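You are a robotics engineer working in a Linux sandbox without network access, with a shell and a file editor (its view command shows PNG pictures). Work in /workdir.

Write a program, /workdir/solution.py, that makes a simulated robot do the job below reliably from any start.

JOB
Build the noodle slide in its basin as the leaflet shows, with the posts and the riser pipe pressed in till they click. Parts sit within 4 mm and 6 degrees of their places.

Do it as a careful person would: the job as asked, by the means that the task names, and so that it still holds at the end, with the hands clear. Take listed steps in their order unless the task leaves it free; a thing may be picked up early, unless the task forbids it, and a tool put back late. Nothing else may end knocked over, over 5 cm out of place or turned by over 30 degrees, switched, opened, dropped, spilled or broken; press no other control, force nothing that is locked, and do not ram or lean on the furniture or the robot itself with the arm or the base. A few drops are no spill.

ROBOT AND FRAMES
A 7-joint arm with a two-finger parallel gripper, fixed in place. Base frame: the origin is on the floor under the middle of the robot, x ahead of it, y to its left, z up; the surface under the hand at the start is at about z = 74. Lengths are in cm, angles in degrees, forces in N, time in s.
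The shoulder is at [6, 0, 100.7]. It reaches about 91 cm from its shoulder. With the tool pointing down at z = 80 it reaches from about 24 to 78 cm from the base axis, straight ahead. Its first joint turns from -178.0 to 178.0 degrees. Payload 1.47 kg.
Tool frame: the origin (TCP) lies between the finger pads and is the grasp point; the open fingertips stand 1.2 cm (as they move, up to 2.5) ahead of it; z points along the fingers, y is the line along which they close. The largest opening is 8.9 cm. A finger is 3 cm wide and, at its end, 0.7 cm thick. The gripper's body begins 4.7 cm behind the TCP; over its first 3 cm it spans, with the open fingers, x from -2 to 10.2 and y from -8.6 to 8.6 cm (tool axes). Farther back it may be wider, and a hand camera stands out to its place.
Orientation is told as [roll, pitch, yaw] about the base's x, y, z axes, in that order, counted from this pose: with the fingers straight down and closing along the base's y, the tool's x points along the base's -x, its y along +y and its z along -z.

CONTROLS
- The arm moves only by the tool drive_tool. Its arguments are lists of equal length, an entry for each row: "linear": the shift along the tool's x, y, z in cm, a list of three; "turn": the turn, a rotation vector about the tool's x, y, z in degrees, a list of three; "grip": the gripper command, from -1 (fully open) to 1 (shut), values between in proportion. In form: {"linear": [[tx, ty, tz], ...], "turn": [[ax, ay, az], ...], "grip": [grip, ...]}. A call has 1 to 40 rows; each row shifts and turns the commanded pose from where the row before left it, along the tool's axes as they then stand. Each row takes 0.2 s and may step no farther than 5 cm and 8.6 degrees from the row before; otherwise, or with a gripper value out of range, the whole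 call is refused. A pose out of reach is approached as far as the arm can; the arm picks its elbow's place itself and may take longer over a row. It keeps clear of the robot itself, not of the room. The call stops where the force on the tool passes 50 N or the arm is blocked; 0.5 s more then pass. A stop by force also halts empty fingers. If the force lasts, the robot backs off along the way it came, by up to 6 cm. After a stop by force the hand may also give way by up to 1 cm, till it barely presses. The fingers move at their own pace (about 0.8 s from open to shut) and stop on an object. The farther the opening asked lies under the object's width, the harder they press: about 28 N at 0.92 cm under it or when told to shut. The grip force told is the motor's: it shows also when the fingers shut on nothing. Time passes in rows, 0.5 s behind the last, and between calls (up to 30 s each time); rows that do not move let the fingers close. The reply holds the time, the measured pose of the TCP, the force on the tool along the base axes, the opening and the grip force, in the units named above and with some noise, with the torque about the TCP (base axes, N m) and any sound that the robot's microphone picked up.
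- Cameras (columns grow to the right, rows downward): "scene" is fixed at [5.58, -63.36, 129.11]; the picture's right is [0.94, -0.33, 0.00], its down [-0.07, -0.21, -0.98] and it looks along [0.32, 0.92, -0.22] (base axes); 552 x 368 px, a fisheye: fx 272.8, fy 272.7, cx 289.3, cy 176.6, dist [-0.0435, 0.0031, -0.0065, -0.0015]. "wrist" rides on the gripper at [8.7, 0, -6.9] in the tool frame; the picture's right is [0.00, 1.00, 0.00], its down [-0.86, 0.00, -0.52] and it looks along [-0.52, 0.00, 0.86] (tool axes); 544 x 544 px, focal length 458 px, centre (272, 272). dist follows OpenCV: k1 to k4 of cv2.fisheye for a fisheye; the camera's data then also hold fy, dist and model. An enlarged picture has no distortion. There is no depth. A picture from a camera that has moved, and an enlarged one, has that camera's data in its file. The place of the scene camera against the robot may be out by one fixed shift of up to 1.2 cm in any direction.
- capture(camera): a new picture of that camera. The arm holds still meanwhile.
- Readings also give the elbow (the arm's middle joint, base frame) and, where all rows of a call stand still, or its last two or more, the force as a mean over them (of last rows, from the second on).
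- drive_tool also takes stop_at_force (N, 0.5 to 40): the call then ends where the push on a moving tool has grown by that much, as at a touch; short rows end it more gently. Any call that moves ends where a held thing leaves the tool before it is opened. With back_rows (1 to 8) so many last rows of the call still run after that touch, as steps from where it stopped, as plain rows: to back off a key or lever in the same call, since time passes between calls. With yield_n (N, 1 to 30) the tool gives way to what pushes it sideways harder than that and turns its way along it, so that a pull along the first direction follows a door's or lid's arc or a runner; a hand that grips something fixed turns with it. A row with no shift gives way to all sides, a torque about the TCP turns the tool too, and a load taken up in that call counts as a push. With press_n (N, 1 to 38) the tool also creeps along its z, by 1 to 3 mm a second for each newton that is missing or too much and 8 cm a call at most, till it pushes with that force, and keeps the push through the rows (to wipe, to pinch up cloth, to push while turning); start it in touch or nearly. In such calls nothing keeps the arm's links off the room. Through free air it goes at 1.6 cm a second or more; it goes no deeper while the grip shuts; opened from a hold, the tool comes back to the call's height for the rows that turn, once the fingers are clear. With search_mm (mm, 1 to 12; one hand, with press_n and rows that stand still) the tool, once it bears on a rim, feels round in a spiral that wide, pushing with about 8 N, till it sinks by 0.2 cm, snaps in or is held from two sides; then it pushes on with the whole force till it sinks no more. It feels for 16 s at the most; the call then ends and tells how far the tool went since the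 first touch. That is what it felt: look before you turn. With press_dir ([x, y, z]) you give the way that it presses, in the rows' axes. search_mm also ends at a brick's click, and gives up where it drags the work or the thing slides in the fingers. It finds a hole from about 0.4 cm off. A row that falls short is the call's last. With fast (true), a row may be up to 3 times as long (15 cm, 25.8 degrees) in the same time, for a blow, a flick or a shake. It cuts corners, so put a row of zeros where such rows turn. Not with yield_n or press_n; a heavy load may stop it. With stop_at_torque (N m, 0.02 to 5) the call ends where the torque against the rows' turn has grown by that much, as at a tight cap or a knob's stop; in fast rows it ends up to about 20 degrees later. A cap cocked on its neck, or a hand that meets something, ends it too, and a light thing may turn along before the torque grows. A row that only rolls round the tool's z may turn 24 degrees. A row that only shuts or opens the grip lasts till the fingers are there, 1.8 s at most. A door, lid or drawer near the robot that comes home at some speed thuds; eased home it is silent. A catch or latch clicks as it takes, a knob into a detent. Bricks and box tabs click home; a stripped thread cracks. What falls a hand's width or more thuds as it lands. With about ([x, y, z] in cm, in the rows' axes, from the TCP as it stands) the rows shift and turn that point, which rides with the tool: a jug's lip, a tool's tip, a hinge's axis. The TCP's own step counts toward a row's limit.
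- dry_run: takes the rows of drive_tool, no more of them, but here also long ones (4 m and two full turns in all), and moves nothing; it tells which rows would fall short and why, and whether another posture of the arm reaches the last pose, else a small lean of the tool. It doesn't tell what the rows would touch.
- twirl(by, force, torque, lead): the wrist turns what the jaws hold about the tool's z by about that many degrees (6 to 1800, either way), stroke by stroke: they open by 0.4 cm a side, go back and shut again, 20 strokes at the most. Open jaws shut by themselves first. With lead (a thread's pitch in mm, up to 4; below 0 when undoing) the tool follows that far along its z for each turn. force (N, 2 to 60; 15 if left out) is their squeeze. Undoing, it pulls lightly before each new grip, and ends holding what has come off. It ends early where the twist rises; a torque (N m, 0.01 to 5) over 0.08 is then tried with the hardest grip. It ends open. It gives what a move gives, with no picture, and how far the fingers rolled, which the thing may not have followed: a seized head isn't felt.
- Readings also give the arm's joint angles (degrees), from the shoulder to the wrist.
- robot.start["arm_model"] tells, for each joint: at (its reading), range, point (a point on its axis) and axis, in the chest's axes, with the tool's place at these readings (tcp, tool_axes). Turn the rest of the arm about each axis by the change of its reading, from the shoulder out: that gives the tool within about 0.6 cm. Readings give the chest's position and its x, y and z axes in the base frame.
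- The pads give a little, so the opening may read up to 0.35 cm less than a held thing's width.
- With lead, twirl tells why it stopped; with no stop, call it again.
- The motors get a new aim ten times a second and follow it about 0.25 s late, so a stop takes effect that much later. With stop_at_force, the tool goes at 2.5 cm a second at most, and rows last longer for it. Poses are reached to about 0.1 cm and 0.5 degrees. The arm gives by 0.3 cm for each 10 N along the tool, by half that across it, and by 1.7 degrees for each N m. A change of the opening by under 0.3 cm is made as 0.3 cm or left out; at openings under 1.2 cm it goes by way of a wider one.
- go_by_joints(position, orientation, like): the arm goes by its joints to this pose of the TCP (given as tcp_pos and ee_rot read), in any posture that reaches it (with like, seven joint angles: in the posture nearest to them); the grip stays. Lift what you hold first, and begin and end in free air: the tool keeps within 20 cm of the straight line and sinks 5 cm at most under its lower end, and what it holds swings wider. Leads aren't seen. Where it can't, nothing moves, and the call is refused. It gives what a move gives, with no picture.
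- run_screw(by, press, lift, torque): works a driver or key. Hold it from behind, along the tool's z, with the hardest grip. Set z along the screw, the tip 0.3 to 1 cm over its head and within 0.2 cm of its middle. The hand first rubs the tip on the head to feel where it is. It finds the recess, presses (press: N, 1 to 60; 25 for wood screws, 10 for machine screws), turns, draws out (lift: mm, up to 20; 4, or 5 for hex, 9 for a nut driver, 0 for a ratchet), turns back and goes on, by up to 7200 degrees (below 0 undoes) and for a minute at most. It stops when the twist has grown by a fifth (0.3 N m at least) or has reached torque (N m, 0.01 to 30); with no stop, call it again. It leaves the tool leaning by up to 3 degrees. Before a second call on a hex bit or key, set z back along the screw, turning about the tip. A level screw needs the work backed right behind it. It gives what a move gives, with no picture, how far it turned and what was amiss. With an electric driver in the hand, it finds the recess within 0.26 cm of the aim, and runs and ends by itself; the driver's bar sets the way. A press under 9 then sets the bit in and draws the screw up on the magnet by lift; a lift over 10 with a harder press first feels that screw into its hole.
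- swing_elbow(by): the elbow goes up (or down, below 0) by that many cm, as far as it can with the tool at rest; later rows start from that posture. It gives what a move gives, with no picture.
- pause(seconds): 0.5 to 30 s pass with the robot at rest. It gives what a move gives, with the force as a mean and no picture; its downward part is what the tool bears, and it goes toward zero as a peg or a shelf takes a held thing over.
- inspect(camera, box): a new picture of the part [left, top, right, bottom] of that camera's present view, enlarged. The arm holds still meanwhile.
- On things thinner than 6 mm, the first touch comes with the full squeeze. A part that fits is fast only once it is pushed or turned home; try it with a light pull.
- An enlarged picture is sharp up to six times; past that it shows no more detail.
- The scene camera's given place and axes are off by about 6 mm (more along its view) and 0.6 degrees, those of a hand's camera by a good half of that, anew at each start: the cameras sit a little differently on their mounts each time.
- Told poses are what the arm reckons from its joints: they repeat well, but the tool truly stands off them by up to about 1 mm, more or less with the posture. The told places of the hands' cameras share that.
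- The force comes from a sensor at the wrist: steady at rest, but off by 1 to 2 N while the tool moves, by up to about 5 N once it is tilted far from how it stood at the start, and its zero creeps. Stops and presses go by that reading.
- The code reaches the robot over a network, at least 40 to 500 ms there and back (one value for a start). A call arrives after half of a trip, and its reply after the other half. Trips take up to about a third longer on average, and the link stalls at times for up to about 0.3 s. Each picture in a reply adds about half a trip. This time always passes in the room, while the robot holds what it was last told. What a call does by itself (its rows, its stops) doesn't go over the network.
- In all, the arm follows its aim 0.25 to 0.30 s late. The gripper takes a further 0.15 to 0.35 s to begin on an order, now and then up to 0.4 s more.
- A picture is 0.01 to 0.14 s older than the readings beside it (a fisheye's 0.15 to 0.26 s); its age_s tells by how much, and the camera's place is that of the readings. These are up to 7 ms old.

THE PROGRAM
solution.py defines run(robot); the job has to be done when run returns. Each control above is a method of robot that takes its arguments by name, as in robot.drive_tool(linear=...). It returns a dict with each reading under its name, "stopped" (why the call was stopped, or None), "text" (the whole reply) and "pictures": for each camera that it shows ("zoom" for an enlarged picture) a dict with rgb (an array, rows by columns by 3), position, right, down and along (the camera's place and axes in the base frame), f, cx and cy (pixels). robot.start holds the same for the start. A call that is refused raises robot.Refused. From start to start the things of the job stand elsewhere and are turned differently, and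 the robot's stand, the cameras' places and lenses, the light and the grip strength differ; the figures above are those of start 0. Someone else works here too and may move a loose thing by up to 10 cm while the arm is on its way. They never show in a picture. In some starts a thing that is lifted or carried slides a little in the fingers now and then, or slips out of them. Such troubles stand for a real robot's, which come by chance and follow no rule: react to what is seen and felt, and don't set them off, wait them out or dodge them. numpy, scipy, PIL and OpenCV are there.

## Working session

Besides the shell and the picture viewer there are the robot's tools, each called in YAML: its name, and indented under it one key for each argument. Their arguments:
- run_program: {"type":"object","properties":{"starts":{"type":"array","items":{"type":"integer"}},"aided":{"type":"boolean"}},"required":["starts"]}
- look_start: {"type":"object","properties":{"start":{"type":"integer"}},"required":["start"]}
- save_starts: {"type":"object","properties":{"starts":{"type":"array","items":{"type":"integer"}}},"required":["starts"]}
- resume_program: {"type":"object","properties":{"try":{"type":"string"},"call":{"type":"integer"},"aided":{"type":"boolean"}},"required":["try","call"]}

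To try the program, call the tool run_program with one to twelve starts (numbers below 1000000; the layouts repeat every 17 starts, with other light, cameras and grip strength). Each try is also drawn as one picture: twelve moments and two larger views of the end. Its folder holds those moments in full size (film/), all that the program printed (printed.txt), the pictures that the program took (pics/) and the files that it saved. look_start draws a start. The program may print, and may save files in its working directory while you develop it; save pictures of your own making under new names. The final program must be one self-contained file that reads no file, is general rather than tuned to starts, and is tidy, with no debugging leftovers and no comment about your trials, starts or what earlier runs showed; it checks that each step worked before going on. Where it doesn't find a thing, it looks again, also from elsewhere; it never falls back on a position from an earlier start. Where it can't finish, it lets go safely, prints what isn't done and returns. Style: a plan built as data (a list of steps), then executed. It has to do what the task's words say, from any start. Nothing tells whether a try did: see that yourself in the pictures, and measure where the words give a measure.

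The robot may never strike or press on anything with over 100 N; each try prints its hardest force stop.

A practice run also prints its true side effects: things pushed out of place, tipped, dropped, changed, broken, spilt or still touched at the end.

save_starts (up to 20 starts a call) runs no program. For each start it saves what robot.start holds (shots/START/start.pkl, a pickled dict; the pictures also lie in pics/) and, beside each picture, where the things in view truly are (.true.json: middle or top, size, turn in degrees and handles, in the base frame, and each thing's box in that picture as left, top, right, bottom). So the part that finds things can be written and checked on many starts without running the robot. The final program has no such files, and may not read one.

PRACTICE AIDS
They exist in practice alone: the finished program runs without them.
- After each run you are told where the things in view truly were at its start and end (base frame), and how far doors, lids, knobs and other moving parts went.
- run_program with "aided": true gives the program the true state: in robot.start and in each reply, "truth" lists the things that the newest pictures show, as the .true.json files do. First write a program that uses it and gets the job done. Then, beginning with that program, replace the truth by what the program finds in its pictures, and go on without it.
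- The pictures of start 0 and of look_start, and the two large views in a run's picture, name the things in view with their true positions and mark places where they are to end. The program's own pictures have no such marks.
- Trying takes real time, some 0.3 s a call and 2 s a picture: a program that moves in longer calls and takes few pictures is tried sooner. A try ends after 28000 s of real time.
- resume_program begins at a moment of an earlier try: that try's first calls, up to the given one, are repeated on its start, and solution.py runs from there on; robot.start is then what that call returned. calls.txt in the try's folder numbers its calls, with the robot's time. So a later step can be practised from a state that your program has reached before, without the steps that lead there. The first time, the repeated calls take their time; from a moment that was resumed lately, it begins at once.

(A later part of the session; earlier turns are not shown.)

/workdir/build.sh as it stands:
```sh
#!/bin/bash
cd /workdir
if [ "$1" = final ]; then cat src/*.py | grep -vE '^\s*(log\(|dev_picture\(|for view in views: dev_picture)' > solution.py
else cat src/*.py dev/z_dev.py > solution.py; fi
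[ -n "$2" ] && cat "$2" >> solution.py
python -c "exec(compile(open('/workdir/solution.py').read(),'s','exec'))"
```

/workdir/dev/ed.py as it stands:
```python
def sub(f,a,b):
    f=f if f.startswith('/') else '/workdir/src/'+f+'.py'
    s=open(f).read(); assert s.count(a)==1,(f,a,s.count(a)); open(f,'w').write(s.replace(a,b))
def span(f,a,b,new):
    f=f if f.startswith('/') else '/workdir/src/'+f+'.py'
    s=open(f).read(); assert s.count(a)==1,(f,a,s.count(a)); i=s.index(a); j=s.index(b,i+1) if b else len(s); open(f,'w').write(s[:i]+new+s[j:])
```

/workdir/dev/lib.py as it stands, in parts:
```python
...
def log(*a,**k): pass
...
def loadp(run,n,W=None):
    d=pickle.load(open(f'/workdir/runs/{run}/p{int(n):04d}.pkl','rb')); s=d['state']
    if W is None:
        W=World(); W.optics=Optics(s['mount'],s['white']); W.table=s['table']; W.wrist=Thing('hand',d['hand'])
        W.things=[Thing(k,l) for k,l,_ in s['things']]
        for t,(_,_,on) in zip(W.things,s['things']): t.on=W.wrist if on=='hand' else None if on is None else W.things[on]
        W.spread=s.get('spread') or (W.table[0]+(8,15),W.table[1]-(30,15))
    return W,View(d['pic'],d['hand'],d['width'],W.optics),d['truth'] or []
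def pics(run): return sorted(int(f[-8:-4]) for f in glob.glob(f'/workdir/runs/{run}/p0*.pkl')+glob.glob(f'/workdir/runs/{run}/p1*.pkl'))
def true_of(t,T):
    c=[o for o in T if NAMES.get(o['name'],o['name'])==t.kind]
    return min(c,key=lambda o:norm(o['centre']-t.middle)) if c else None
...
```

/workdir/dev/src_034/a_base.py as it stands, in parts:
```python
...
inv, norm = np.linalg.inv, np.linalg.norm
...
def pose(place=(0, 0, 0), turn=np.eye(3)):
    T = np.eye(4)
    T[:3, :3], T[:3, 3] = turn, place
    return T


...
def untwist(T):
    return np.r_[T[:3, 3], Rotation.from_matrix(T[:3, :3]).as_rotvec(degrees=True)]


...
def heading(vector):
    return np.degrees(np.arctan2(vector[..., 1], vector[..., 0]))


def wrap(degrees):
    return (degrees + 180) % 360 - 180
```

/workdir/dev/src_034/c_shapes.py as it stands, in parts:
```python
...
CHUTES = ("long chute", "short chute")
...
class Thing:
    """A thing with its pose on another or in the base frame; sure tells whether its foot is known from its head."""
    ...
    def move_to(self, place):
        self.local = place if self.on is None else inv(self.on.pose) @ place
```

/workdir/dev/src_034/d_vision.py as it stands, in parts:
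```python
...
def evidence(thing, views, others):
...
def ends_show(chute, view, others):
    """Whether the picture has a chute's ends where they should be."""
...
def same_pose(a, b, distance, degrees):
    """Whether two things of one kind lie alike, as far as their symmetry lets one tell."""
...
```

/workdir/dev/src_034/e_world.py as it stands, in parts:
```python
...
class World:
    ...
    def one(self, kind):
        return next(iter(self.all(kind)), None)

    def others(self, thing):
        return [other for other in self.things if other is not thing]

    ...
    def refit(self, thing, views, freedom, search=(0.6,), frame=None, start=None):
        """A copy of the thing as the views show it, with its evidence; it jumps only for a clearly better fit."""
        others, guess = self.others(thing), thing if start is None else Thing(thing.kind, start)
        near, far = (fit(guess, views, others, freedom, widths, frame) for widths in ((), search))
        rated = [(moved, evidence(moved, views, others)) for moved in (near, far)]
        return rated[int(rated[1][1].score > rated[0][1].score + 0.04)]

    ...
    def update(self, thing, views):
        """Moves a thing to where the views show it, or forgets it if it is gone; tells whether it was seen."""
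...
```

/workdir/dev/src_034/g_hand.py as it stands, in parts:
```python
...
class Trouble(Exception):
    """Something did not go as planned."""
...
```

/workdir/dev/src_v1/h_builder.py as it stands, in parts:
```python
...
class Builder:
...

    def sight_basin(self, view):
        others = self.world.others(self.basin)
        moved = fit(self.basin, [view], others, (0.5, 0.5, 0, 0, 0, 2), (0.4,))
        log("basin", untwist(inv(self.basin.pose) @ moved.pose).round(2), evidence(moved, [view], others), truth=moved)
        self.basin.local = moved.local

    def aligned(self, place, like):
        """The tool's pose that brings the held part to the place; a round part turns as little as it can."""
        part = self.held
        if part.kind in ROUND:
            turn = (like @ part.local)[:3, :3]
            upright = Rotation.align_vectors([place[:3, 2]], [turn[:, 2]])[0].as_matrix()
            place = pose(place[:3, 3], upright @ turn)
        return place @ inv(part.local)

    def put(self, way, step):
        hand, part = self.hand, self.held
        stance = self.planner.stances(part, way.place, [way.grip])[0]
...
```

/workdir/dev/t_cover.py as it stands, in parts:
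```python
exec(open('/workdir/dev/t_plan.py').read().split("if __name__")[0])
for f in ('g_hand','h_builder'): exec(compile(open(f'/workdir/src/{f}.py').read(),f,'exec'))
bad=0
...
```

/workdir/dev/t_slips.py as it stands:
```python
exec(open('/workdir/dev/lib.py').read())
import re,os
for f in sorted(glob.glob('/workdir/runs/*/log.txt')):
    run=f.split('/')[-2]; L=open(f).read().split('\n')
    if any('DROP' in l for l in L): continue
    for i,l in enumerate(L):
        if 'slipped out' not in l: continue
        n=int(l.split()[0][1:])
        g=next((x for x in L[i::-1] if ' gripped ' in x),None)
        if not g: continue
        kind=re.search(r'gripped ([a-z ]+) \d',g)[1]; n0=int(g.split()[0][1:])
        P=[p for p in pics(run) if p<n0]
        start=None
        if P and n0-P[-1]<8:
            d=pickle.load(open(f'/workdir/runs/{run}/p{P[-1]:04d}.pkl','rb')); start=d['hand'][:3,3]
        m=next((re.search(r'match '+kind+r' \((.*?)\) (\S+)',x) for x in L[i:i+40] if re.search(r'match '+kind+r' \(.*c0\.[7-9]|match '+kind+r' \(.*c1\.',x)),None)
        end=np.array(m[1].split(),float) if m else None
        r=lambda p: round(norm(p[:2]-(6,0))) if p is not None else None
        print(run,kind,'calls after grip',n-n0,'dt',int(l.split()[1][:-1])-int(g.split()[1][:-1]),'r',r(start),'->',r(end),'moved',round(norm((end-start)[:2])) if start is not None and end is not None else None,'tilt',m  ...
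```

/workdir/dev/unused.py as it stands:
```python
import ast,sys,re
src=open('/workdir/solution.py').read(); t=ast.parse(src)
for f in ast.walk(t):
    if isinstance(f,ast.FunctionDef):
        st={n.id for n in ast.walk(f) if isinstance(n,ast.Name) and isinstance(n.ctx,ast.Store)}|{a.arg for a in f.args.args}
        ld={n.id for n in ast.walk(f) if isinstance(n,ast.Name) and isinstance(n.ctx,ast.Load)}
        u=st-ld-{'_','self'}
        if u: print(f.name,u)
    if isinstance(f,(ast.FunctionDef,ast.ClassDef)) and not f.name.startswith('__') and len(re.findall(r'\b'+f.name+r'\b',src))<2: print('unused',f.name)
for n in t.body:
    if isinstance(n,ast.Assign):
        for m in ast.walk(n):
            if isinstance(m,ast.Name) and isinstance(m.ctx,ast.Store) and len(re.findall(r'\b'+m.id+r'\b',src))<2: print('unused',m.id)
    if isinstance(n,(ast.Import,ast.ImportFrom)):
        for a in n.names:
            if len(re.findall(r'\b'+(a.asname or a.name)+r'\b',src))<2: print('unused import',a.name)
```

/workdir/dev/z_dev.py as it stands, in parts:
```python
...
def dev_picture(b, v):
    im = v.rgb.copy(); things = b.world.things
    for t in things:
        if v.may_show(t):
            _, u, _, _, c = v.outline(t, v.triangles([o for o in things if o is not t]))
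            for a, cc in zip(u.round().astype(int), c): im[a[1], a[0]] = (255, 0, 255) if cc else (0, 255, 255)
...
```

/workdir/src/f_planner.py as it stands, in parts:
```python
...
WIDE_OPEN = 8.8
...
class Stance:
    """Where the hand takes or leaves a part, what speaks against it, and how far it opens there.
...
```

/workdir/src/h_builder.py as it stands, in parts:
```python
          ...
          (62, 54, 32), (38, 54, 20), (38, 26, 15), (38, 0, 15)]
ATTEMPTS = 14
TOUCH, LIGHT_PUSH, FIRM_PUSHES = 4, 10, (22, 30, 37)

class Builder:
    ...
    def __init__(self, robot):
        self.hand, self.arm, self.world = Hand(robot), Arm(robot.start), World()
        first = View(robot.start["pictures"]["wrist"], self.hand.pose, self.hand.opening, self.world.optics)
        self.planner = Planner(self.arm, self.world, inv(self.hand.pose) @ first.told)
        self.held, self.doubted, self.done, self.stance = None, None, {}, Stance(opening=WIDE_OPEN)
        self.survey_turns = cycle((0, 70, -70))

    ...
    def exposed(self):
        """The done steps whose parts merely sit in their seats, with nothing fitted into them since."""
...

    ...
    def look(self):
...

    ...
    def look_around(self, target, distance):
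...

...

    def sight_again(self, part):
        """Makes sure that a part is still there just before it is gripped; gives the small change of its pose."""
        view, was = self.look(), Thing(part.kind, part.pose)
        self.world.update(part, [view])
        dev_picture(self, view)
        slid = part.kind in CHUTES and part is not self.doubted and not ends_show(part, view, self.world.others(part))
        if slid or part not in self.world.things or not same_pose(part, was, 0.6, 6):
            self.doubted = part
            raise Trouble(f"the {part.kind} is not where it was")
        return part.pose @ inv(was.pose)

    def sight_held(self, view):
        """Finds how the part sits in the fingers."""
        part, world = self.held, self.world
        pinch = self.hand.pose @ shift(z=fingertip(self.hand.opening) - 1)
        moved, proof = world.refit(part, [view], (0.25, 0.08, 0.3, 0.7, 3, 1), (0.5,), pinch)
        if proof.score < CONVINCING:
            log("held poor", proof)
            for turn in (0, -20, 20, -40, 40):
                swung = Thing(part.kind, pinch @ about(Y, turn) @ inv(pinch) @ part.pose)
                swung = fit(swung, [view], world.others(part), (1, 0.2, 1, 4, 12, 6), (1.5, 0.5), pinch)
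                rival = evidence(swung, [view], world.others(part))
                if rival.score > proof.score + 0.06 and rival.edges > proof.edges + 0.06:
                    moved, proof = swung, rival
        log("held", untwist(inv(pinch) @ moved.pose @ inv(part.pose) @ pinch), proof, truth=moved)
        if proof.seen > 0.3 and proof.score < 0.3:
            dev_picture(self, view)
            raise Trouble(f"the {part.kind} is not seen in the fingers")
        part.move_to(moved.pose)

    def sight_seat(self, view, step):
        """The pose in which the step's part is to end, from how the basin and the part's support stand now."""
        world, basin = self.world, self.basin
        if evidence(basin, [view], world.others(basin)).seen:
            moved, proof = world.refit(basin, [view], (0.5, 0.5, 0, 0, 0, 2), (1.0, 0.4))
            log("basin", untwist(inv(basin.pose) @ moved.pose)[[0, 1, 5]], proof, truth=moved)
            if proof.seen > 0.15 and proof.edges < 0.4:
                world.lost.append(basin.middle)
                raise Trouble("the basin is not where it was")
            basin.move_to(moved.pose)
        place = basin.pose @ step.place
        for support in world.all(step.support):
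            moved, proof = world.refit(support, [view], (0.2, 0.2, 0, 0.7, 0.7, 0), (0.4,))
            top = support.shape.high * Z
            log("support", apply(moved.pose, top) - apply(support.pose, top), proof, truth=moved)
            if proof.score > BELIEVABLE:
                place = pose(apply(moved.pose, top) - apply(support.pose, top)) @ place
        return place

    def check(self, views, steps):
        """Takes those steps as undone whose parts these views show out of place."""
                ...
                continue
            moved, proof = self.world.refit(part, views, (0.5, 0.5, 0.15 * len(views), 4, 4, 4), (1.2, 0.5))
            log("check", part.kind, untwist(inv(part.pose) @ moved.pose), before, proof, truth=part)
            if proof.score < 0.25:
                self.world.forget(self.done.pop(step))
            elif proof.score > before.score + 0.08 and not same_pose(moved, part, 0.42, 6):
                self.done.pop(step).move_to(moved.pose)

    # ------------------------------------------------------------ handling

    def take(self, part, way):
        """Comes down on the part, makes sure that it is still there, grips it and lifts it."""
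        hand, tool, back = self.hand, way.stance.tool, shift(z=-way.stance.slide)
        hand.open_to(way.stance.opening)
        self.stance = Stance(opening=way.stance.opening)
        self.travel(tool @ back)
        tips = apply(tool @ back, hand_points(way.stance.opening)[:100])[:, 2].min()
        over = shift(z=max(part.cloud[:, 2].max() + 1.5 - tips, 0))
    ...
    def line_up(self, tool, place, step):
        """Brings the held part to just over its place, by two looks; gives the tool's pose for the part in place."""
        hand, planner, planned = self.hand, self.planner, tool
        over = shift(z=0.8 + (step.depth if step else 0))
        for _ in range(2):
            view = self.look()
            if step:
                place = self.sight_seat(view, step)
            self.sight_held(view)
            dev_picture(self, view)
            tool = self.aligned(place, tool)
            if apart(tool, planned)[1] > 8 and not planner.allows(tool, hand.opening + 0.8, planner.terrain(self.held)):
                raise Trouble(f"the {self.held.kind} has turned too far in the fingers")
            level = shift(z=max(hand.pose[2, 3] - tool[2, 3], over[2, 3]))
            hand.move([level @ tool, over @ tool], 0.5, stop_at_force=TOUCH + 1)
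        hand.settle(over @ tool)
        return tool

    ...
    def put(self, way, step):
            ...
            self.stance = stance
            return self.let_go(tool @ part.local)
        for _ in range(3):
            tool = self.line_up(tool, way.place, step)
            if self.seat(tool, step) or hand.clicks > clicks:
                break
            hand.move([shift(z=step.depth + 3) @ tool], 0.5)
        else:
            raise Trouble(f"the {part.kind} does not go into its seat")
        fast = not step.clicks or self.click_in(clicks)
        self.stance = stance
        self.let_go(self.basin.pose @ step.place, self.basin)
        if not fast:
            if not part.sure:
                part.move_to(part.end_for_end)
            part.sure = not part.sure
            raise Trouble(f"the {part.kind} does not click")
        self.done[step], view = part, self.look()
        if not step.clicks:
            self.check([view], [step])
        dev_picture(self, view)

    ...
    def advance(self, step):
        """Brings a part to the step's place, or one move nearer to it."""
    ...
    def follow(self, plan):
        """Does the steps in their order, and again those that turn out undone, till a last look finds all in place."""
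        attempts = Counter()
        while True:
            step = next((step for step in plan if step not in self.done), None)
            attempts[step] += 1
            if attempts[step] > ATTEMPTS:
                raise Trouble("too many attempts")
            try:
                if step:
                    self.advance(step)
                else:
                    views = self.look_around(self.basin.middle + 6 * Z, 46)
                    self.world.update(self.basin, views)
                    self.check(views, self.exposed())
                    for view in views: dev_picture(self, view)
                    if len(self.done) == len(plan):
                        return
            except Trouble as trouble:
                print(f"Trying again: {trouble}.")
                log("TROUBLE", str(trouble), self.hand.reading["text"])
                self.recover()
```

```bash
cd /workdir && PYTHONPATH=dev python - <<'EOF'
from ed import *
sub('h_builder','''ATTEMPTS = 14
''','''ATTEMPTS, FRESH_LOOK_EVERY = 17, 6
''')
sub('h_builder','''        self.held, self.doubted, self.done, self.stance = None, None, {}, Stance(opening=WIDE_OPEN)
''','''        self.held, self.done, self.doubts, self.stance = None, {}, set(), Stance(opening=WIDE_OPEN)
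''')
span('h_builder','    def sight_again(self, part):','    def sight_held(','''    def first_doubt(self, thing):
        """Whether a weak sign that a thing has moved is the first in this step, and so worth a closer look."""
        doubt = thing, len(self.done)
        first = doubt not in self.doubts
        self.doubts.add(doubt)
        return first

    def sight_again(self, part):
        """Makes sure that a part is still there just before it is gripped; gives the small change of its pose."""
        world, view, was = self.world, self.look(), Thing(part.kind, part.pose)
        world.update(part, [view])
        dev_picture(self, view)
        slid = part.kind in CHUTES and not ends_show(part, view, world.others(part)) and self.first_doubt(part)
        if slid or part not in world.things or not same_pose(part, was, 0.6, 6):
            raise Trouble(f"the {part.kind} is not where it was")
        return part.pose @ inv(was.pose)

''')
span('h_builder','    def sight_seat(self, view, step):','        for support in world.all','''    def sight_basin(self, view):
        """Keeps track of the basin, which slides a little when it is pushed on."""
        world, basin = self.world, self.basin
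        if evidence(basin, [view], world.others(basin)).seen:
            moved, proof = world.refit(basin, [view], (0.5, 0.5, 0, 0, 0, 2), (1.0, 0.4))
            log("basin", untwist(inv(basin.pose) @ moved.pose)[[0, 1, 5]], proof, truth=moved)
            if proof.seen < 0.15 or proof.edges > 0.4:
                basin.move_to(moved.pose)
            elif self.first_doubt(basin):
                world.lost.append(basin.middle)
                raise Trouble("the basin is not where it was")

    def sight_seat(self, view, step):
        """The pose in which the step's part is to end, from how the basin and the part's support stand now."""
        self.sight_basin(view)
        world, place = self.world, self.basin.pose @ step.place
''')
sub('h_builder','''        else:
            raise Trouble(f"the {part.kind} does not go into its seat")
''','''        else:
            self.world.lost.append(self.basin.middle)
            raise Trouble(f"the {part.kind} does not go into its seat")
''')
sub('h_builder','''        self.done[step], view = part, self.look()
''','''        self.done[step], view = part, self.look()
        self.sight_basin(view)
''')
sub('h_builder','''    # ------------------------------------------------------------ handling
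''','''    def inspect(self):
        """Looks at the basin and what is built in it from three sides."""
        views = self.look_around(self.basin.middle + 6 * Z, 46)
        self.world.update(self.basin, views)
        self.check(views, self.exposed())
        for view in views: dev_picture(self, view)

    # ------------------------------------------------------------ handling
''')
span('h_builder','''                if step:
                    self.advance(step)''','''                    if len(self.done) == len(plan):''','''                if step and attempts[step] % FRESH_LOOK_EVERY:
                    self.advance(step)
                else:
                    self.inspect()
''')
EOF
cat > dev/t_basin.py <<'EOF'
exec(open('/workdir/dev/lib.py').read())
import re
from multiprocessing import Pool
cases=[]
for f in sorted(glob.glob('/workdir/runs/03[36]_*/log.txt')):
    run=f.split('/')[-2]; P=pics(run); L=open(f).read().split('\n'); kind=None
    for l in L:
        m=re.match(r'#(\d+) \S+ (gripped ([a-z ]+) \d|lowered)',l)
        if m and m[3]: kind=m[3]
        elif m:
            n=next((p for p in P if p>int(m[1])),None)
            if n and n-int(m[1])<7: cases.append((run,n,kind))
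def job(c):
    run,n,kind=c; W,V,T=loadp(run,n); b=W.one('basin'); o=true_of(b,T)
    if any(t.on is W.wrist for t in W.things): return None
    e=evidence(b,[V],W.others(b))
    if not e.seen: return c,0,None,None,None,None
    m,p=W.refit(b,[V],(0.5,0.5,0,0,0,2),(1.0,0.4))
    err=lambda t:norm((o['centre']-t.middle)[:2]) if o else np.nan
    return c,p.seen,p.edges,err(b),err(m),wrap(o['yaw']-heading(m.pose[:3,0])) if o else np.nan
with Pool(2) as p: R=[r for r in p.map(job,sorted(set(cases)),2) if r]
for kind in sorted({r[0][2] for r in R}):
    A=np.array([r[1:] for r in R if r[0][2]==kind and r[1]],float)
    print(kind,'n',len(A),'unseen',sum(1 for r in R if r[0][2]==kind and not r[1]),'seen min %.2f'%A[:,0].min(),'edges min %.2f'%A[:,1].min(),'err before mean/max %.2f %.2f'%(np.nanmean(A[:,2]),np.nanmax(A[:,2])),'after %.2f %.2f'%(np.nanmean(A[:,3]),np.nanmax(A[:,3])),'yaw max %.1f'%np.nanmax(abs(A[:,4])))
EOF
time OMP_NUM_THREADS=1 python dev/t_basin.py
```

```text
dish n 27 unseen 0 seen min 0.24 edges min 0.66 err before mean/max 0.07 0.18 after 0.07 0.18 yaw max 0.5
long chute n 31 unseen 1 seen min 0.13 edges min 0.66 err before mean/max 0.36 0.56 after 0.09 0.14 yaw max 0.4
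medium post n 16 unseen 0 seen min 0.25 edges min 0.67 err before mean/max 0.12 0.39 after 0.09 0.19 yaw max 0.5
pump n 9 unseen 0 seen min 0.16 edges min 0.64 err before mean/max 0.08 0.20 after 0.09 0.20 yaw max 0.6
riser n 8 unseen 1 seen min 0.38 edges min 0.74 err before mean/max 0.08 0.17 after 0.09 0.18 yaw max 0.4
screen n 9 unseen 0 seen min 0.22 edges min 0.64 err before mean/max 0.05 0.13 after 0.06 0.17 yaw max 0.5
short chute n 9 unseen 0 seen min 0.15 edges min 0.72 err before mean/max 0.20 0.51 after 0.09 0.14 yaw max 0.5
short post n 18 unseen 0 seen min 0.14 edges min 0.58 err before mean/max 0.15 0.55 after 0.12 0.28 yaw max 0.8
spout n 8 unseen 0 seen min 0.15 edges min 0.76 err before mean/max 0.06 0.10 after 0.07 0.08 yaw max 0.4
strainer n 9 unseen 0 seen min 0.32 edges min 0.66 err before mean/max 0.06 0.15 after 0.06 0.14 yaw max 0.6
tall post n 18 unseen 0 seen min 0.19 edges min 0.69 err before mean/max 0.09 0.14 after 0.08 0.17 yaw max 0.4
real	0m25.663s
user	0m48.307s
sys	0m1.129s
```

```bash
cd /workdir && ./build.sh final && python dev/unused.py; awk 'length>120' solution.py; ./build.sh
```

```text
unused run
        """Postures that fold a stretched arm till the hand is in easy reach, rising a little, while the way is clear."""
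```

run_program:
  starts: [4,47,48,49,50,51]
  aided: true

```text
start 4: the program ran to its end; ended at 1299 s after 755 calls; force stops 0; side effects: none; picture: runs/037_start4/film.png
truly, at the start (base frame, cm): noodle basin middle [50.3, 25.2, 76.1], turned -78.0 degrees; long chute middle [52.4, 49.8, 76.7], turned -178.0 degrees; short chute middle [59.3, 70.0, 76.5], turned 87.0 degrees; long chute middle [50.1, 57.7, 76.7], turned -179.0 degrees; relish dish middle [28.0, 41.0, 75.6], turned -13.0 degrees; relish dish middle [34.3, 66.4, 75.6], turned 131.0 degrees; relish dish middle [33.5, 58.3, 75.6], turned 22.0 degrees; pump screen middle [33.0, -20.9, 75.8], turned -171.0 degrees; water pump middle [29.4, 4.1, 77.6], turned -114.0 degrees; pump spout middle [48.7, 70.2, 75.8], turned -106.0 degrees; noodle strainer middle [41.4, -1.3, 76.2], turned -86.0 degrees; short post middle [63.4, -5.2, 75.0], turned 146.0 degrees; short post middle [30.1, -7.8, 75.0], turned 119.0 degrees; medium post middle [51.6, -16.7, 80.0], turned -88.0 degrees; medium post middle [56.3, -4.0, 80.0], turned -88.0 degrees; tall post middle [56.5, -9.0, 82.3], turned -88.0 degrees
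truly, at the end (base frame, cm): noodle basin middle [50.1, 24.8, 76.1], turned -77.0 degrees; long chute middle [56.8, 26.7, 91.3], turned -78.0 degrees; short chute middle [54.7, 13.8, 86.7], turned -167.0 degrees; long chute middle [44.0, 20.1, 81.8], turned 103.0 degrees; relish dish middle [50.4, 23.6, 79.2], turned 65.0 degrees; relish dish middle [51.5, 18.7, 79.2], turned 132.0 degrees; relish dish middle [49.3, 28.8, 79.2], turned -48.0 degrees; pump screen middle [54.0, 39.6, 76.6], turned -174.0 degrees; water pump middle [54.0, 39.6, 78.4], turned -75.0 degrees; pump spout middle [54.4, 37.7, 97.0], turned -79.0 degrees; noodle strainer middle [41.7, 34.5, 77.0], turned 24.0 degrees; medium post middle [58.0, 14.5, 80.1], turned -91.0 degrees; medium post middle [51.4, 13.0, 80.1], turned -144.0 degrees; tall post middle [58.0, 21.3, 82.3], turned -13.0 degrees; tall post middle [55.7, 32.0, 82.3], turned -50.0 degrees; riser pipe middle [54.0, 39.6, 88.7], turned 29.0 degrees
Trying again: it slipped out of the fingers.
Trying again: it slipped out of the fingers.
The noodle slide is built.
VERIFY 0.27 cm 3.0 deg spout (0.1 -0.05 -0.25) 3deg

start 47: the program ran to its end; ended at 1392 s after 827 calls; force stops 1, the hardest at 50 N; side effects: none; picture: runs/037_start47/film.png
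truly, at the start (base frame, cm): noodle basin middle [44.4, 15.9, 76.1], turned -91.0 degrees; long chute middle [49.1, 39.8, 76.7], turned 176.0 degrees; short chute middle [44.5, 66.0, 76.5], turned 175.0 degrees; long chute middle [45.3, 48.8, 76.7], turned -178.0 degrees; relish dish middle [25.0, 23.6, 75.6], turned -111.0 degrees; relish dish middle [27.9, 45.1, 75.6], turned 1.0 degrees; pump screen middle [59.2, -35.5, 75.8], turned 62.0 degrees; water pump middle [30.9, -25.3, 77.6], turned 62.0 degrees; noodle strainer middle [31.0, -15.7, 76.2], turned -4.0 degrees; short post middle [59.8, -5.4, 75.4], turned 73.0 degrees; short post middle [28.0, -4.2, 75.0], turned -15.0 degrees; medium post middle [48.0, -19.4, 80.0], turned -108.0 degrees; medium post middle [56.9, -9.2, 80.0], turned -108.0 degrees; tall post middle [55.3, -13.9, 82.3], turned -108.0 degrees; tall post middle [53.7, -18.7, 82.3], turned -108.0 degrees; riser pipe middle [52.1, -23.4, 83.2], turned -108.0 degrees
truly, at the end (base frame, cm): noodle basin middle [44.5, 15.9, 76.1], turned -90.0 degrees; long chute middle [49.1, 39.8, 76.7], turned 176.0 degrees; short chute middle [44.5, 66.0, 76.5], turned 175.0 degrees; long chute middle [45.3, 48.8, 76.7], turned -178.0 degrees; relish dish middle [44.5, 9.5, 79.2], turned 97.0 degrees; relish dish middle [44.4, 14.8, 79.2], turned -57.0 degrees; relish dish middle [44.6, 20.0, 79.2], turned -64.0 degrees; pump screen middle [51.7, 29.3, 76.6], turned 180.0 degrees; water pump middle [51.7, 29.3, 78.4], turned 145.0 degrees; noodle strainer middle [38.4, 27.3, 77.0], turned 107.0 degrees; short post middle [37.4, 7.2, 77.6], turned 12.0 degrees; medium post middle [49.9, 4.1, 80.1], turned -116.0 degrees; medium post middle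 [43.1, 4.1, 80.1], turned -165.0 degrees; tall post middle [57.4, 6.1, 75.0], turned 0.0 degrees; tall post middle [51.5, 21.7, 82.3], turned -48.0 degrees; riser pipe middle [51.7, 29.3, 88.7], turned 9.0 degrees
Trying again: the strainer is not where it was.
Trying again: the short post does not click.
Trying again: it slipped out of the fingers.
Trying again: there is no way to take the tall post.
Trying again: there is no way to take the tall post.
Trying again: there is no way to take the tall post.
Trying again: there is no way to take the tall post.
Trying again: there is no way to take the tall post.
Trying again: there is no way to take the tall post.
Trying again: there is no way to take the tall post.
Trying again: there is no way to take the tall post.
Stopping: too many attempts.
Not done: step 7 (tall post), step 8 (long chute), step 9 (short chute), step 10 (long chute), step 11 (spout)
VERIFY 0.27 cm 0.0 deg riser (0.2 -0.1 -0.15) 0deg long chute MISSING short chute MISSING long chute MISSING spout MISSING

start 48: the program ran to its end; ended at 1211 s after 650 calls; force stops 0; side effects: none; picture: runs/037_start48/film.png
truly, at the start (base frame, cm): noodle basin middle [40.1, 4.1, 76.1], turned 87.0 degrees; long chute middle [45.3, 29.1, 76.7], turned -173.0 degrees; short chute middle [70.3, 41.4, 76.5], turned -5.0 degrees; long chute middle [48.2, 38.7, 76.7], turned 179.0 degrees; relish dish middle [25.5, 29.7, 75.6], turned 71.0 degrees; relish dish middle [25.8, 37.7, 75.6], turned 19.0 degrees; relish dish middle [40.0, 50.7, 75.6], turned 158.0 degrees; pump screen middle [35.6, -34.2, 75.8], turned 131.0 degrees; water pump middle [25.8, -33.8, 77.6], turned -81.0 degrees; pump spout middle [28.7, 55.7, 75.8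], turned 161.0 degrees; noodle strainer middle [32.9, -22.4, 76.2], turned -63.0 degrees; short post middle [55.2, -36.5, 75.5], turned 17.0 degrees; short post middle [59.5, -9.9, 75.0], turned 152.0 degrees; medium post middle [46.5, -33.8, 80.0], turned -103.0 degrees; medium post middle [54.4, -22.7, 80.0], turned -103.0 degrees; tall post middle [53.2, -27.6, 82.3], turned -103.0 degrees
truly, at the end (base frame, cm): noodle basin middle [40.1, 3.8, 76.1], turned 86.0 degrees; long chute middle [47.4, 6.7, 81.8], turned -93.0 degrees; short chute middle [38.8, 15.7, 86.7], turned -4.0 degrees; long chute middle [33.2, 3.9, 91.3], turned 86.0 degrees; relish dish middle [40.6, 10.2, 79.2], turned 102.0 degrees; relish dish middle [40.2, 5.0, 79.2], turned -121.0 degrees; relish dish middle [39.9, -0.1, 79.2], turned 64.0 degrees; pump screen middle [32.4, -9.3, 76.6], turned 24.0 degrees; water pump middle [32.5, -9.3, 78.4], turned -46.0 degrees; pump spout middle [32.7, -7.4, 97.0], turned 85.0 degrees; noodle strainer middle [45.7, -7.8, 77.0], turned -59.0 degrees; medium post middle [35.4, 15.9, 80.1], turned -99.0 degrees; medium post middle [42.2, 15.5, 80.1], turned -143.0 degrees; riser pipe middle [32.5, -9.3, 88.7], turned -40.0 degrees
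The noodle slide is built.
VERIFY 0.47 cm 3.0 deg screen (0.22 -0.12 0) 0deg pump (0.32 -0.12 -0.05) 0deg spout (0.4 -0.05 -0.25) 3deg

start 49: the program ran to its end; ended at 1657 s after 954 calls; force stops 0; side effects: none; picture: runs/037_start49/film.png
truly, at the start (base frame, cm): noodle basin middle [51.1, 20.3, 76.1], turned -94.0 degrees; long chute middle [55.7, 44.8, 76.7], turned 171.0 degrees; short chute middle [51.3, 72.3, 76.5], turned -133.0 degrees; long chute middle [50.7, 52.5, 76.7], turned 180.0 degrees; relish dish middle [33.7, 67.5, 75.6], turned -118.0 degrees; relish dish middle [34.4, 46.9, 75.6], turned 3.0 degrees; relish dish middle [31.1, 31.2, 75.6], turned -96.0 degrees; pump screen middle [35.1, -19.3, 75.8], turned 5.0 degrees; water pump middle [39.6, -28.5, 77.6], turned 123.0 degrees; pump spout middle [33.6, 55.4, 75.8], turned -59.0 degrees; noodle strainer middle [40.5, -5.6, 76.2], turned -91.0 degrees; short post middle [31.3, 21.3, 75.0], turned -52.0 degrees; short post middle [64.4, -11.3, 75.0], turned 146.0 degrees; medium post middle [50.7, -18.7, 80.0], turned -99.0 degrees; medium post middle [57.7, -7.1, 80.0], turned -99.0 degrees; tall post middle [57.0, -12.1, 82.3], turned -99.0 degrees
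truly, at the end (base frame, cm): noodle basin middle [51.0, 20.1, 76.1], turned -93.0 degrees; long chute middle [58.0, 20.1, 91.3], turned -93.0 degrees; short chute middle [52.5, 8.2, 86.7], turned 177.0 degrees; long chute middle [43.7, 17.2, 81.8], turned 87.0 degrees; relish dish middle [50.6, 13.7, 79.2], turned -119.0 degrees; relish dish middle [51.2, 24.1, 79.2], turned -98.0 degrees; relish dish middle [51.0, 18.9, 79.2], turned -10.0 degrees; pump screen middle [58.7, 33.2, 76.6], turned 148.0 degrees; water pump middle [58.8, 33.2, 78.4], turned -165.0 degrees; pump spout middle [58.7, 31.3, 97.0], turned -93.0 degrees; noodle strainer middle [45.4, 31.5, 77.0], turned -2.0 degrees; medium post middle [55.8, 8.0, 80.1], turned -115.0 degrees; medium post middle [49.1, 8.4, 80.1], turned -162.0 degrees; tall post middle [57.7, 14.6, 82.3], turned -42.0 degrees; tall post middle [58.3, 25.5, 82.3], turned -55.0 degrees; riser pipe middle [58.8, 33.2, 88.7], turned 29.0 degrees
Trying again: the short post does not click.
Trying again: it slipped out of the fingers.
Trying again: the short post does not click.
Trying again: it slipped out of the fingers.
Trying again: it slipped out of the fingers.
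The noodle slide is built.
VERIFY 0.28 cm 4.0 deg spout (0.1 -0.09 -0.25) 4deg

start 50: the program ran to its end; ended at 1550 s after 873 calls; force stops 0; side effects: none; picture: runs/037_start50/film.png
truly, at the start (base frame, cm): noodle basin middle [50.2, 4.9, 76.1], turned -90.0 degrees; long chute middle [53.1, 31.0, 76.7], turned -174.0 degrees; short chute middle [63.0, 54.0, 76.5], turned 146.0 degrees; long chute middle [51.0, 42.5, 76.7], turned 179.0 degrees; relish dish middle [30.8, 19.0, 75.6], turned -82.0 degrees; relish dish middle [31.3, 29.5, 75.6], turned 27.0 degrees; pump screen middle [39.9, -46.1, 75.8], turned -140.0 degrees; water pump middle [32.8, -29.6, 77.6], turned 82.0 degrees; pump spout middle [31.9, 42.3, 75.8], turned -116.0 degrees; noodle strainer middle [33.0, -20.1, 76.2], turned -94.0 degrees; short post middle [43.9, -32.8, 75.0], turned -161.0 degrees; short post middle [60.8, -29.1, 75.4], turned 55.0 degrees; medium post middle [51.8, -32.3, 80.0], turned -84.0 degrees; medium post middle [55.5, -19.3, 80.0], turned -84.0 degrees; tall post middle [56.1, -24.2, 82.3], turned -84.0 degrees; tall post middle [56.6, -29.2, 82.3], turned -84.0 degrees
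truly, at the end (base frame, cm): noodle basin middle [49.8, 4.7, 76.1], turned -89.0 degrees; long chute middle [42.8, 1.3, 81.8], turned 91.0 degrees; short chute middle [52.1, -7.0, 86.7], turned -179.0 degrees; long chute middle [56.8, 5.1, 91.3], turned -89.0 degrees; relish dish middle [49.9, 3.4, 79.2], turned -1.0 degrees; relish dish middle [49.8, 8.7, 79.2], turned -125.0 degrees; relish dish middle [50.0, -1.7, 79.2], turned -63.0 degrees; pump screen middle [56.6, 18.3, 76.6], turned -62.0 degrees; water pump middle [56.6, 18.3, 78.4], turned 153.0 degrees; pump spout middle [56.6, 16.4, 97.0], turned -90.0 degrees; noodle strainer middle [43.5, 15.8, 77.0], turned 55.0 degrees; medium post middle [55.4, -7.0, 80.1], turned -111.0 degrees; medium post middle [48.6, -7.1, 80.1], turned 172.0 degrees; tall post middle [56.8, -0.4, 82.3], turned 4.0 degrees; tall post middle [56.7, 10.6, 82.3], turned -48.0 degrees; riser pipe middle [56.6, 18.3, 88.7], turned 9.0 degrees
Trying again: the dish is not where it was.
Trying again: the short post does not click.
Trying again: it slipped out of the fingers.
The noodle slide is built.
VERIFY 0.27 cm 4.0 deg spout (0 -0.09 -0.25) 4deg

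start 51: the program ran to its end; ended at 1105 s after 623 calls; force stops 0; side effects: none; picture: runs/037_start51/film.png
truly, at the start (base frame, cm): noodle basin middle [47.8, -0.1, 76.1], turned -171.0 degrees; long chute middle [34.0, 54.3, 76.7], turned -98.0 degrees; short chute middle [69.4, 38.0, 76.5], turned 26.0 degrees; long chute middle [60.2, 52.2, 76.7], turned 1.0 degrees; relish dish middle [33.9, 36.3, 75.6], turned 174.0 degrees; relish dish middle [59.3, 24.8, 75.6], turned 68.0 degrees; relish dish middle [41.6, 32.2, 75.6], turned 61.0 degrees; pump screen middle [34.5, -40.9, 75.8], turned 75.0 degrees; water pump middle [47.1, -32.5, 77.6], turned 145.0 degrees; pump spout middle [39.9, 21.0, 75.8], turned -73.0 degrees; noodle strainer middle [42.8, -22.4, 76.2], turned -85.0 degrees; short post middle [33.9, -24.9, 75.0], turned -165.0 degrees; short post middle [33.3, -32.5, 75.0], turned -41.0 degrees; medium post middle [60.7, -35.6, 80.0], turned -77.0 degrees; medium post middle [63.1, -22.2, 80.0], turned -77.0 degrees; tall post middle [64.1, -27.1, 82.3], turned -77.0 degrees
truly, at the end (base frame, cm): noodle basin middle [47.8, -0.1, 76.1], turned -171.0 degrees; long chute middle [43.4, 6.3, 81.8], turned 9.0 degrees; short chute middle [36.5, -4.1, 86.7], turned 98.0 degrees; long chute middle [49.1, -7.0, 91.3], turned -171.0 degrees; relish dish middle [41.4, -1.1, 79.2], turned 122.0 degrees; relish dish middle [46.6, -0.3, 79.2], turned 39.0 degrees; relish dish middle [51.8, 0.5, 79.2], turned 72.0 degrees; pump screen middle [62.2, -4.9, 76.6], turned 110.0 degrees; water pump middle [62.2, -5.0, 78.4], turned -170.0 degrees; pump spout middle [60.3, -5.2, 97.0], turned -172.0 degrees; noodle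 strainer middle [57.9, 7.7, 77.0], turned -155.0 degrees; short post middle [48.9, 7.1, 77.6], turned 138.0 degrees; short post middle [38.0, 5.4, 77.6], turned 97.0 degrees; medium post middle [35.9, -0.7, 80.1], turned 12.0 degrees; medium post middle [37.0, -7.4, 80.1], turned -138.0 degrees; tall post middle [54.6, -6.2, 82.3], turned 49.0 degrees
The noodle slide is built.
VERIFY 0.28 cm 4.0 deg spout (-0.12 -0.01 -0.25) 4deg
```

```bash
cd /workdir && grep -n "slipped" -B6 -A32 runs/037_start47/log.txt | cut -d- -f2- | cut -c1-210; python dev/t_slips.py | grep ^037; cat dev/mm.py; ls runs/037_start47/v06* | head -20
```

```text
#594 970s pressed 22 96.47 F: [-0.6, -0.7, 21.4] | mean force: [-0.57, -0.73, 16.79] | w: 1.6 | heard: snap | stops so far: 1, the hardest at 50 N
#597 974s basin (-0.02 -0.01 0.01) [s0.4 c0.97 e0.81 k1.00] TRUE-EST (0.03 -0.03 0.02) tilt 0 dyaw 0.3
#601 982s update tall post (0 0.08 0) [s0.9 c0.98 e0.89 k0.76] TRUE-EST (-0.06 -0.02 0) tilt 0
#601 982s STEP tall post 1.79 2.00 15 goal
#605 988s update tall post (0.01 0.03 0) [s0.9 c0.95 e0.88 k0.67] TRUE-EST (-0.07 -0.05 0) tilt 0
#609 995s gripped tall post 2.00 F: [0.0, 0.0, 0.4] | mean force: [-0.09, -0.05, 0.58] | w: 1.99 | stops so far: 1, the hardest at 50 N
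204:#612 1000s TROUBLE it slipped out of the fingers F: [0.4, 0.2, 0.5] | w: 0.0 | heard: thud | stops so far: 1, the hardest at 50 N | stopped: the held thing left the tool; the commanded pose is now the measu
#626 1018s match tall post (57.45 6.1 75) 90.00 [s1.0 c0.92 e0.84 k1.00] TRUE-EST (-0.05 0 0) tilt 90
#626 1018s match tall post (57.44 6.11 74.82) 89.90 [s1.0 c0.93 e0.87 k1.00] TRUE-EST (-0.04 -0.01 0.18) tilt 90
#626 1018s update leaflet (-0.66 -0.77 0) [s0.4 c0.82 e0.49 k0.71]
#626 1018s check dish (-0.03 0.04 -0.01 -0.32 -0.09 -0.11) [s0.9 c0.74 e0.78 k0.60] [s0.9 c0.73 e0.82 k0.58] TRUE-EST (0.11 0.07 0.1) tilt 0
#626 1018s check dish (-0.03 -0.1 -0.02 -0.7 -0.27 0.1) [s1.0 c0.73 e0.73 k0.58] [s1.0 c0.76 e0.85 k0.58] TRUE-EST (-0.06 0.07 0.1) tilt 0
#626 1018s check dish (0.06 0.03 -0.02 -0.84 -0.15 0.12) [s1.0 c0.74 e0.67 k0.65] [s1.0 c0.76 e0.83 k0.62] TRUE-EST (0.07 -0.03 0.1) tilt 0
#626 1018s searched []
#629 1030s update tall post (0.06 -0.02 0) [s0.9 c0.99 e0.90 k1.00] TRUE-EST (-0.14 0.02 0) tilt 0
#629 1030s STEP tall post 1.49 2.00 15 goal
#633 1038s update tall post (0 0.01 0) [s1.0 c0.90 e0.89 k0.96] TRUE-EST (-0.14 0.01 0) tilt 0
#637 1044s gripped tall post 2.00 F: [0.3, 0.5, 0.6] | mean force: [0.25, 0.56, 0.58] | w: 1.99 | stops so far: 1, the hardest at 50 N
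#646 1055s basin (-0.02 0.02 -0.06) [s0.3 c0.96 e0.78 k0.96] TRUE-EST (0.01 -0.05 0.02) tilt 0 dyaw 0.4
#646 1055s held (-0.13 -0.02 0.09 0.14 -0.04 0.06) [s1.0 c0.97 e0.71 k0.98] TRUE-EST (-0.06 -0.02 0.16) tilt 0
#648 1059s basin (0 0.02 -0.02) [s0.2 c0.95 e0.71 k0.99] TRUE-EST (-0.01 -0.04 0.02) tilt 0 dyaw 0.4
#648 1059s held (0.02 0.04 -0.02 -0.05 0.02 -0.09) [s1.0 c0.97 e0.73 k0.97] TRUE-EST (0 -0.08 0.09) tilt 0
#652 1068s lowered (0.04 0.03 0.13) F: [-0.1, 0.2, -0.1] | w: 1.99 | stops so far: 1, the hardest at 50 N | stopped in row 26: touch
#653 1071s pressed 22 89.11 F: [-5.7, -2.0, 21.4] | mean force: [-4.6, -1.24, 17.26] | w: 1.99 | heard: snap | stops so far: 1, the hardest at 50 N
#656 1075s basin (0 0.01 0.02) [s0.3 c0.94 e0.74 k1.00] TRUE-EST (-0.02 -0.05 0.02) tilt 0 dyaw 0.4
#663 1084s update tall post (0.02 -0.01 -0.02) [s1.0 c0.93 e0.83 k0.77] TRUE-EST (-0.07 0.01 0.02) tilt 90
#663 1084s TROUBLE there is no way to take the tall post F: [0.2, 0.2, 0.1] | w: 4.37 | stops so far: 1, the hardest at 50 N
#675 1104s match tall post (57.47 6.13 75) 90.00 [s1.0 c0.91 e0.82 k1.00] TRUE-EST (-0.07 -0.03 0) tilt 90
#675 1104s match tall post (57.47 6.12 74.87) 90.21 [s1.0 c0.94 e0.86 k1.00] TRUE-EST (-0.07 -0.02 0.13) tilt 90
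#675 1104s update leaflet (0.36 1.07 0) [s0.5 c0.80 e0.63 k0.78]
#675 1104s check strainer (-0.11 -0.07 0.04 -0.24 0.44 1.05) [s0.9 c0.97 e0.68 k1.00] [s0.9 c0.97 e0.80 k1.00] TRUE-EST (0 0.11 0.1) tilt 0
#675 1104s check dish (0.03 0 0 -0.91 -0.74 0.45) [s1.0 c0.76 e0.79 k0.64] [s1.0 c0.78 e0.83 k0.62] TRUE-EST (0.05 0.06 0.1) tilt 0
#675 1104s check dish (-0.03 -0.11 0 -1.12 -0.23 0.05) [s1.0 c0.75 e0.73 k0.62] [s1.0 c0.74 e0.82 k0.61] TRUE-EST (-0.11 0.05 0.1) tilt 0
#675 1104s check dish (0.08 0.03 -0.02 -0.76 -0.38 -0.34) [s1.0 c0.73 e0.69 k0.70] [s1.0 c0.73 e0.83 k0.67] TRUE-EST (0.03 -0.05 0.1) tilt 0
#675 1104s searched []
#682 1120s update tall post (0.01 0.01 -0.02) [s1.0 c0.90 e0.82 k0.86] TRUE-EST (-0.08 -0.03 0.15) tilt 90
#682 1120s TROUBLE there is no way to take the tall post F: [0.2, 0.5, -0.2] | w: 8.8 | stops so far: 1, the hardest at 50 N
#695 1143s match tall post (57.48 6.1 75) 90.00 [s1.0 c0.91 e0.85 k1.00] TRUE-EST (-0.08 0 0) tilt 90
#695 1143s match tall post (57.48 6.12 74.87) 90.02 [s1.0 c0.93 e0.89 k1.00] TRUE-EST (-0.08 -0.02 0.13) tilt 90
037_start4 dish calls after grip 2 dt 2 r 46 -> 46 moved 0 tilt 0.00
037_start4 short chute calls after grip 8 dt 11 r 37 -> 51 moved 36 tilt 23.52
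037_start47 tall post calls after grip 3 dt 5 r 51 -> 52 moved 20 tilt 90.00
037_start49 short post calls after grip 1 dt 2 r 50 -> 52 moved 2 tilt 0.00
037_start49 short post calls after grip 4 dt 5 r 60 -> 59 moved 13 tilt 90.00
037_start49 short chute calls after grip 6 dt 8 r 80 -> 70 moved 10 tilt 0.00
037_start50 spout calls after grip 5 dt 7 r 52 -> 48 moved 20 tilt 0.00
import sys,cv2,numpy as np,os
run=sys.argv[1]; ims=[]
for n in sys.argv[2:]:
    f=f'/workdir/runs/{run}/v{int(n):04d}.png'
    if not os.path.exists(f):
        import pickle; im=pickle.load(open(f'/workdir/runs/{run}/p{int(n):04d}.pkl','rb'))['pic']['rgb'][...,::-1].copy()
    else: im=cv2.imread(f)
    cv2.putText(im,n,(5,20),0,0.7,(255,255,255),2); ims.append(im)
c=3 if len(ims)!=4 else 2
while len(ims)>c and len(ims)%c: ims.append(ims[0]*0)
cv2.imwrite('/workdir/pics/a.png',np.vstack([np.hstack(ims[i:i+c]) for i in range(0,len(ims),c)]))
runs/037_start47/v0601.png
runs/037_start47/v0605.png
runs/037_start47/v0626.png
runs/037_start47/v0629.png
runs/037_start47/v0633.png
runs/037_start47/v0646.png
runs/037_start47/v0648.png
runs/037_start47/v0656.png
runs/037_start47/v0663.png
runs/037_start47/v0675.png
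runs/037_start47/v0682.png
runs/037_start47/v0695.png
```

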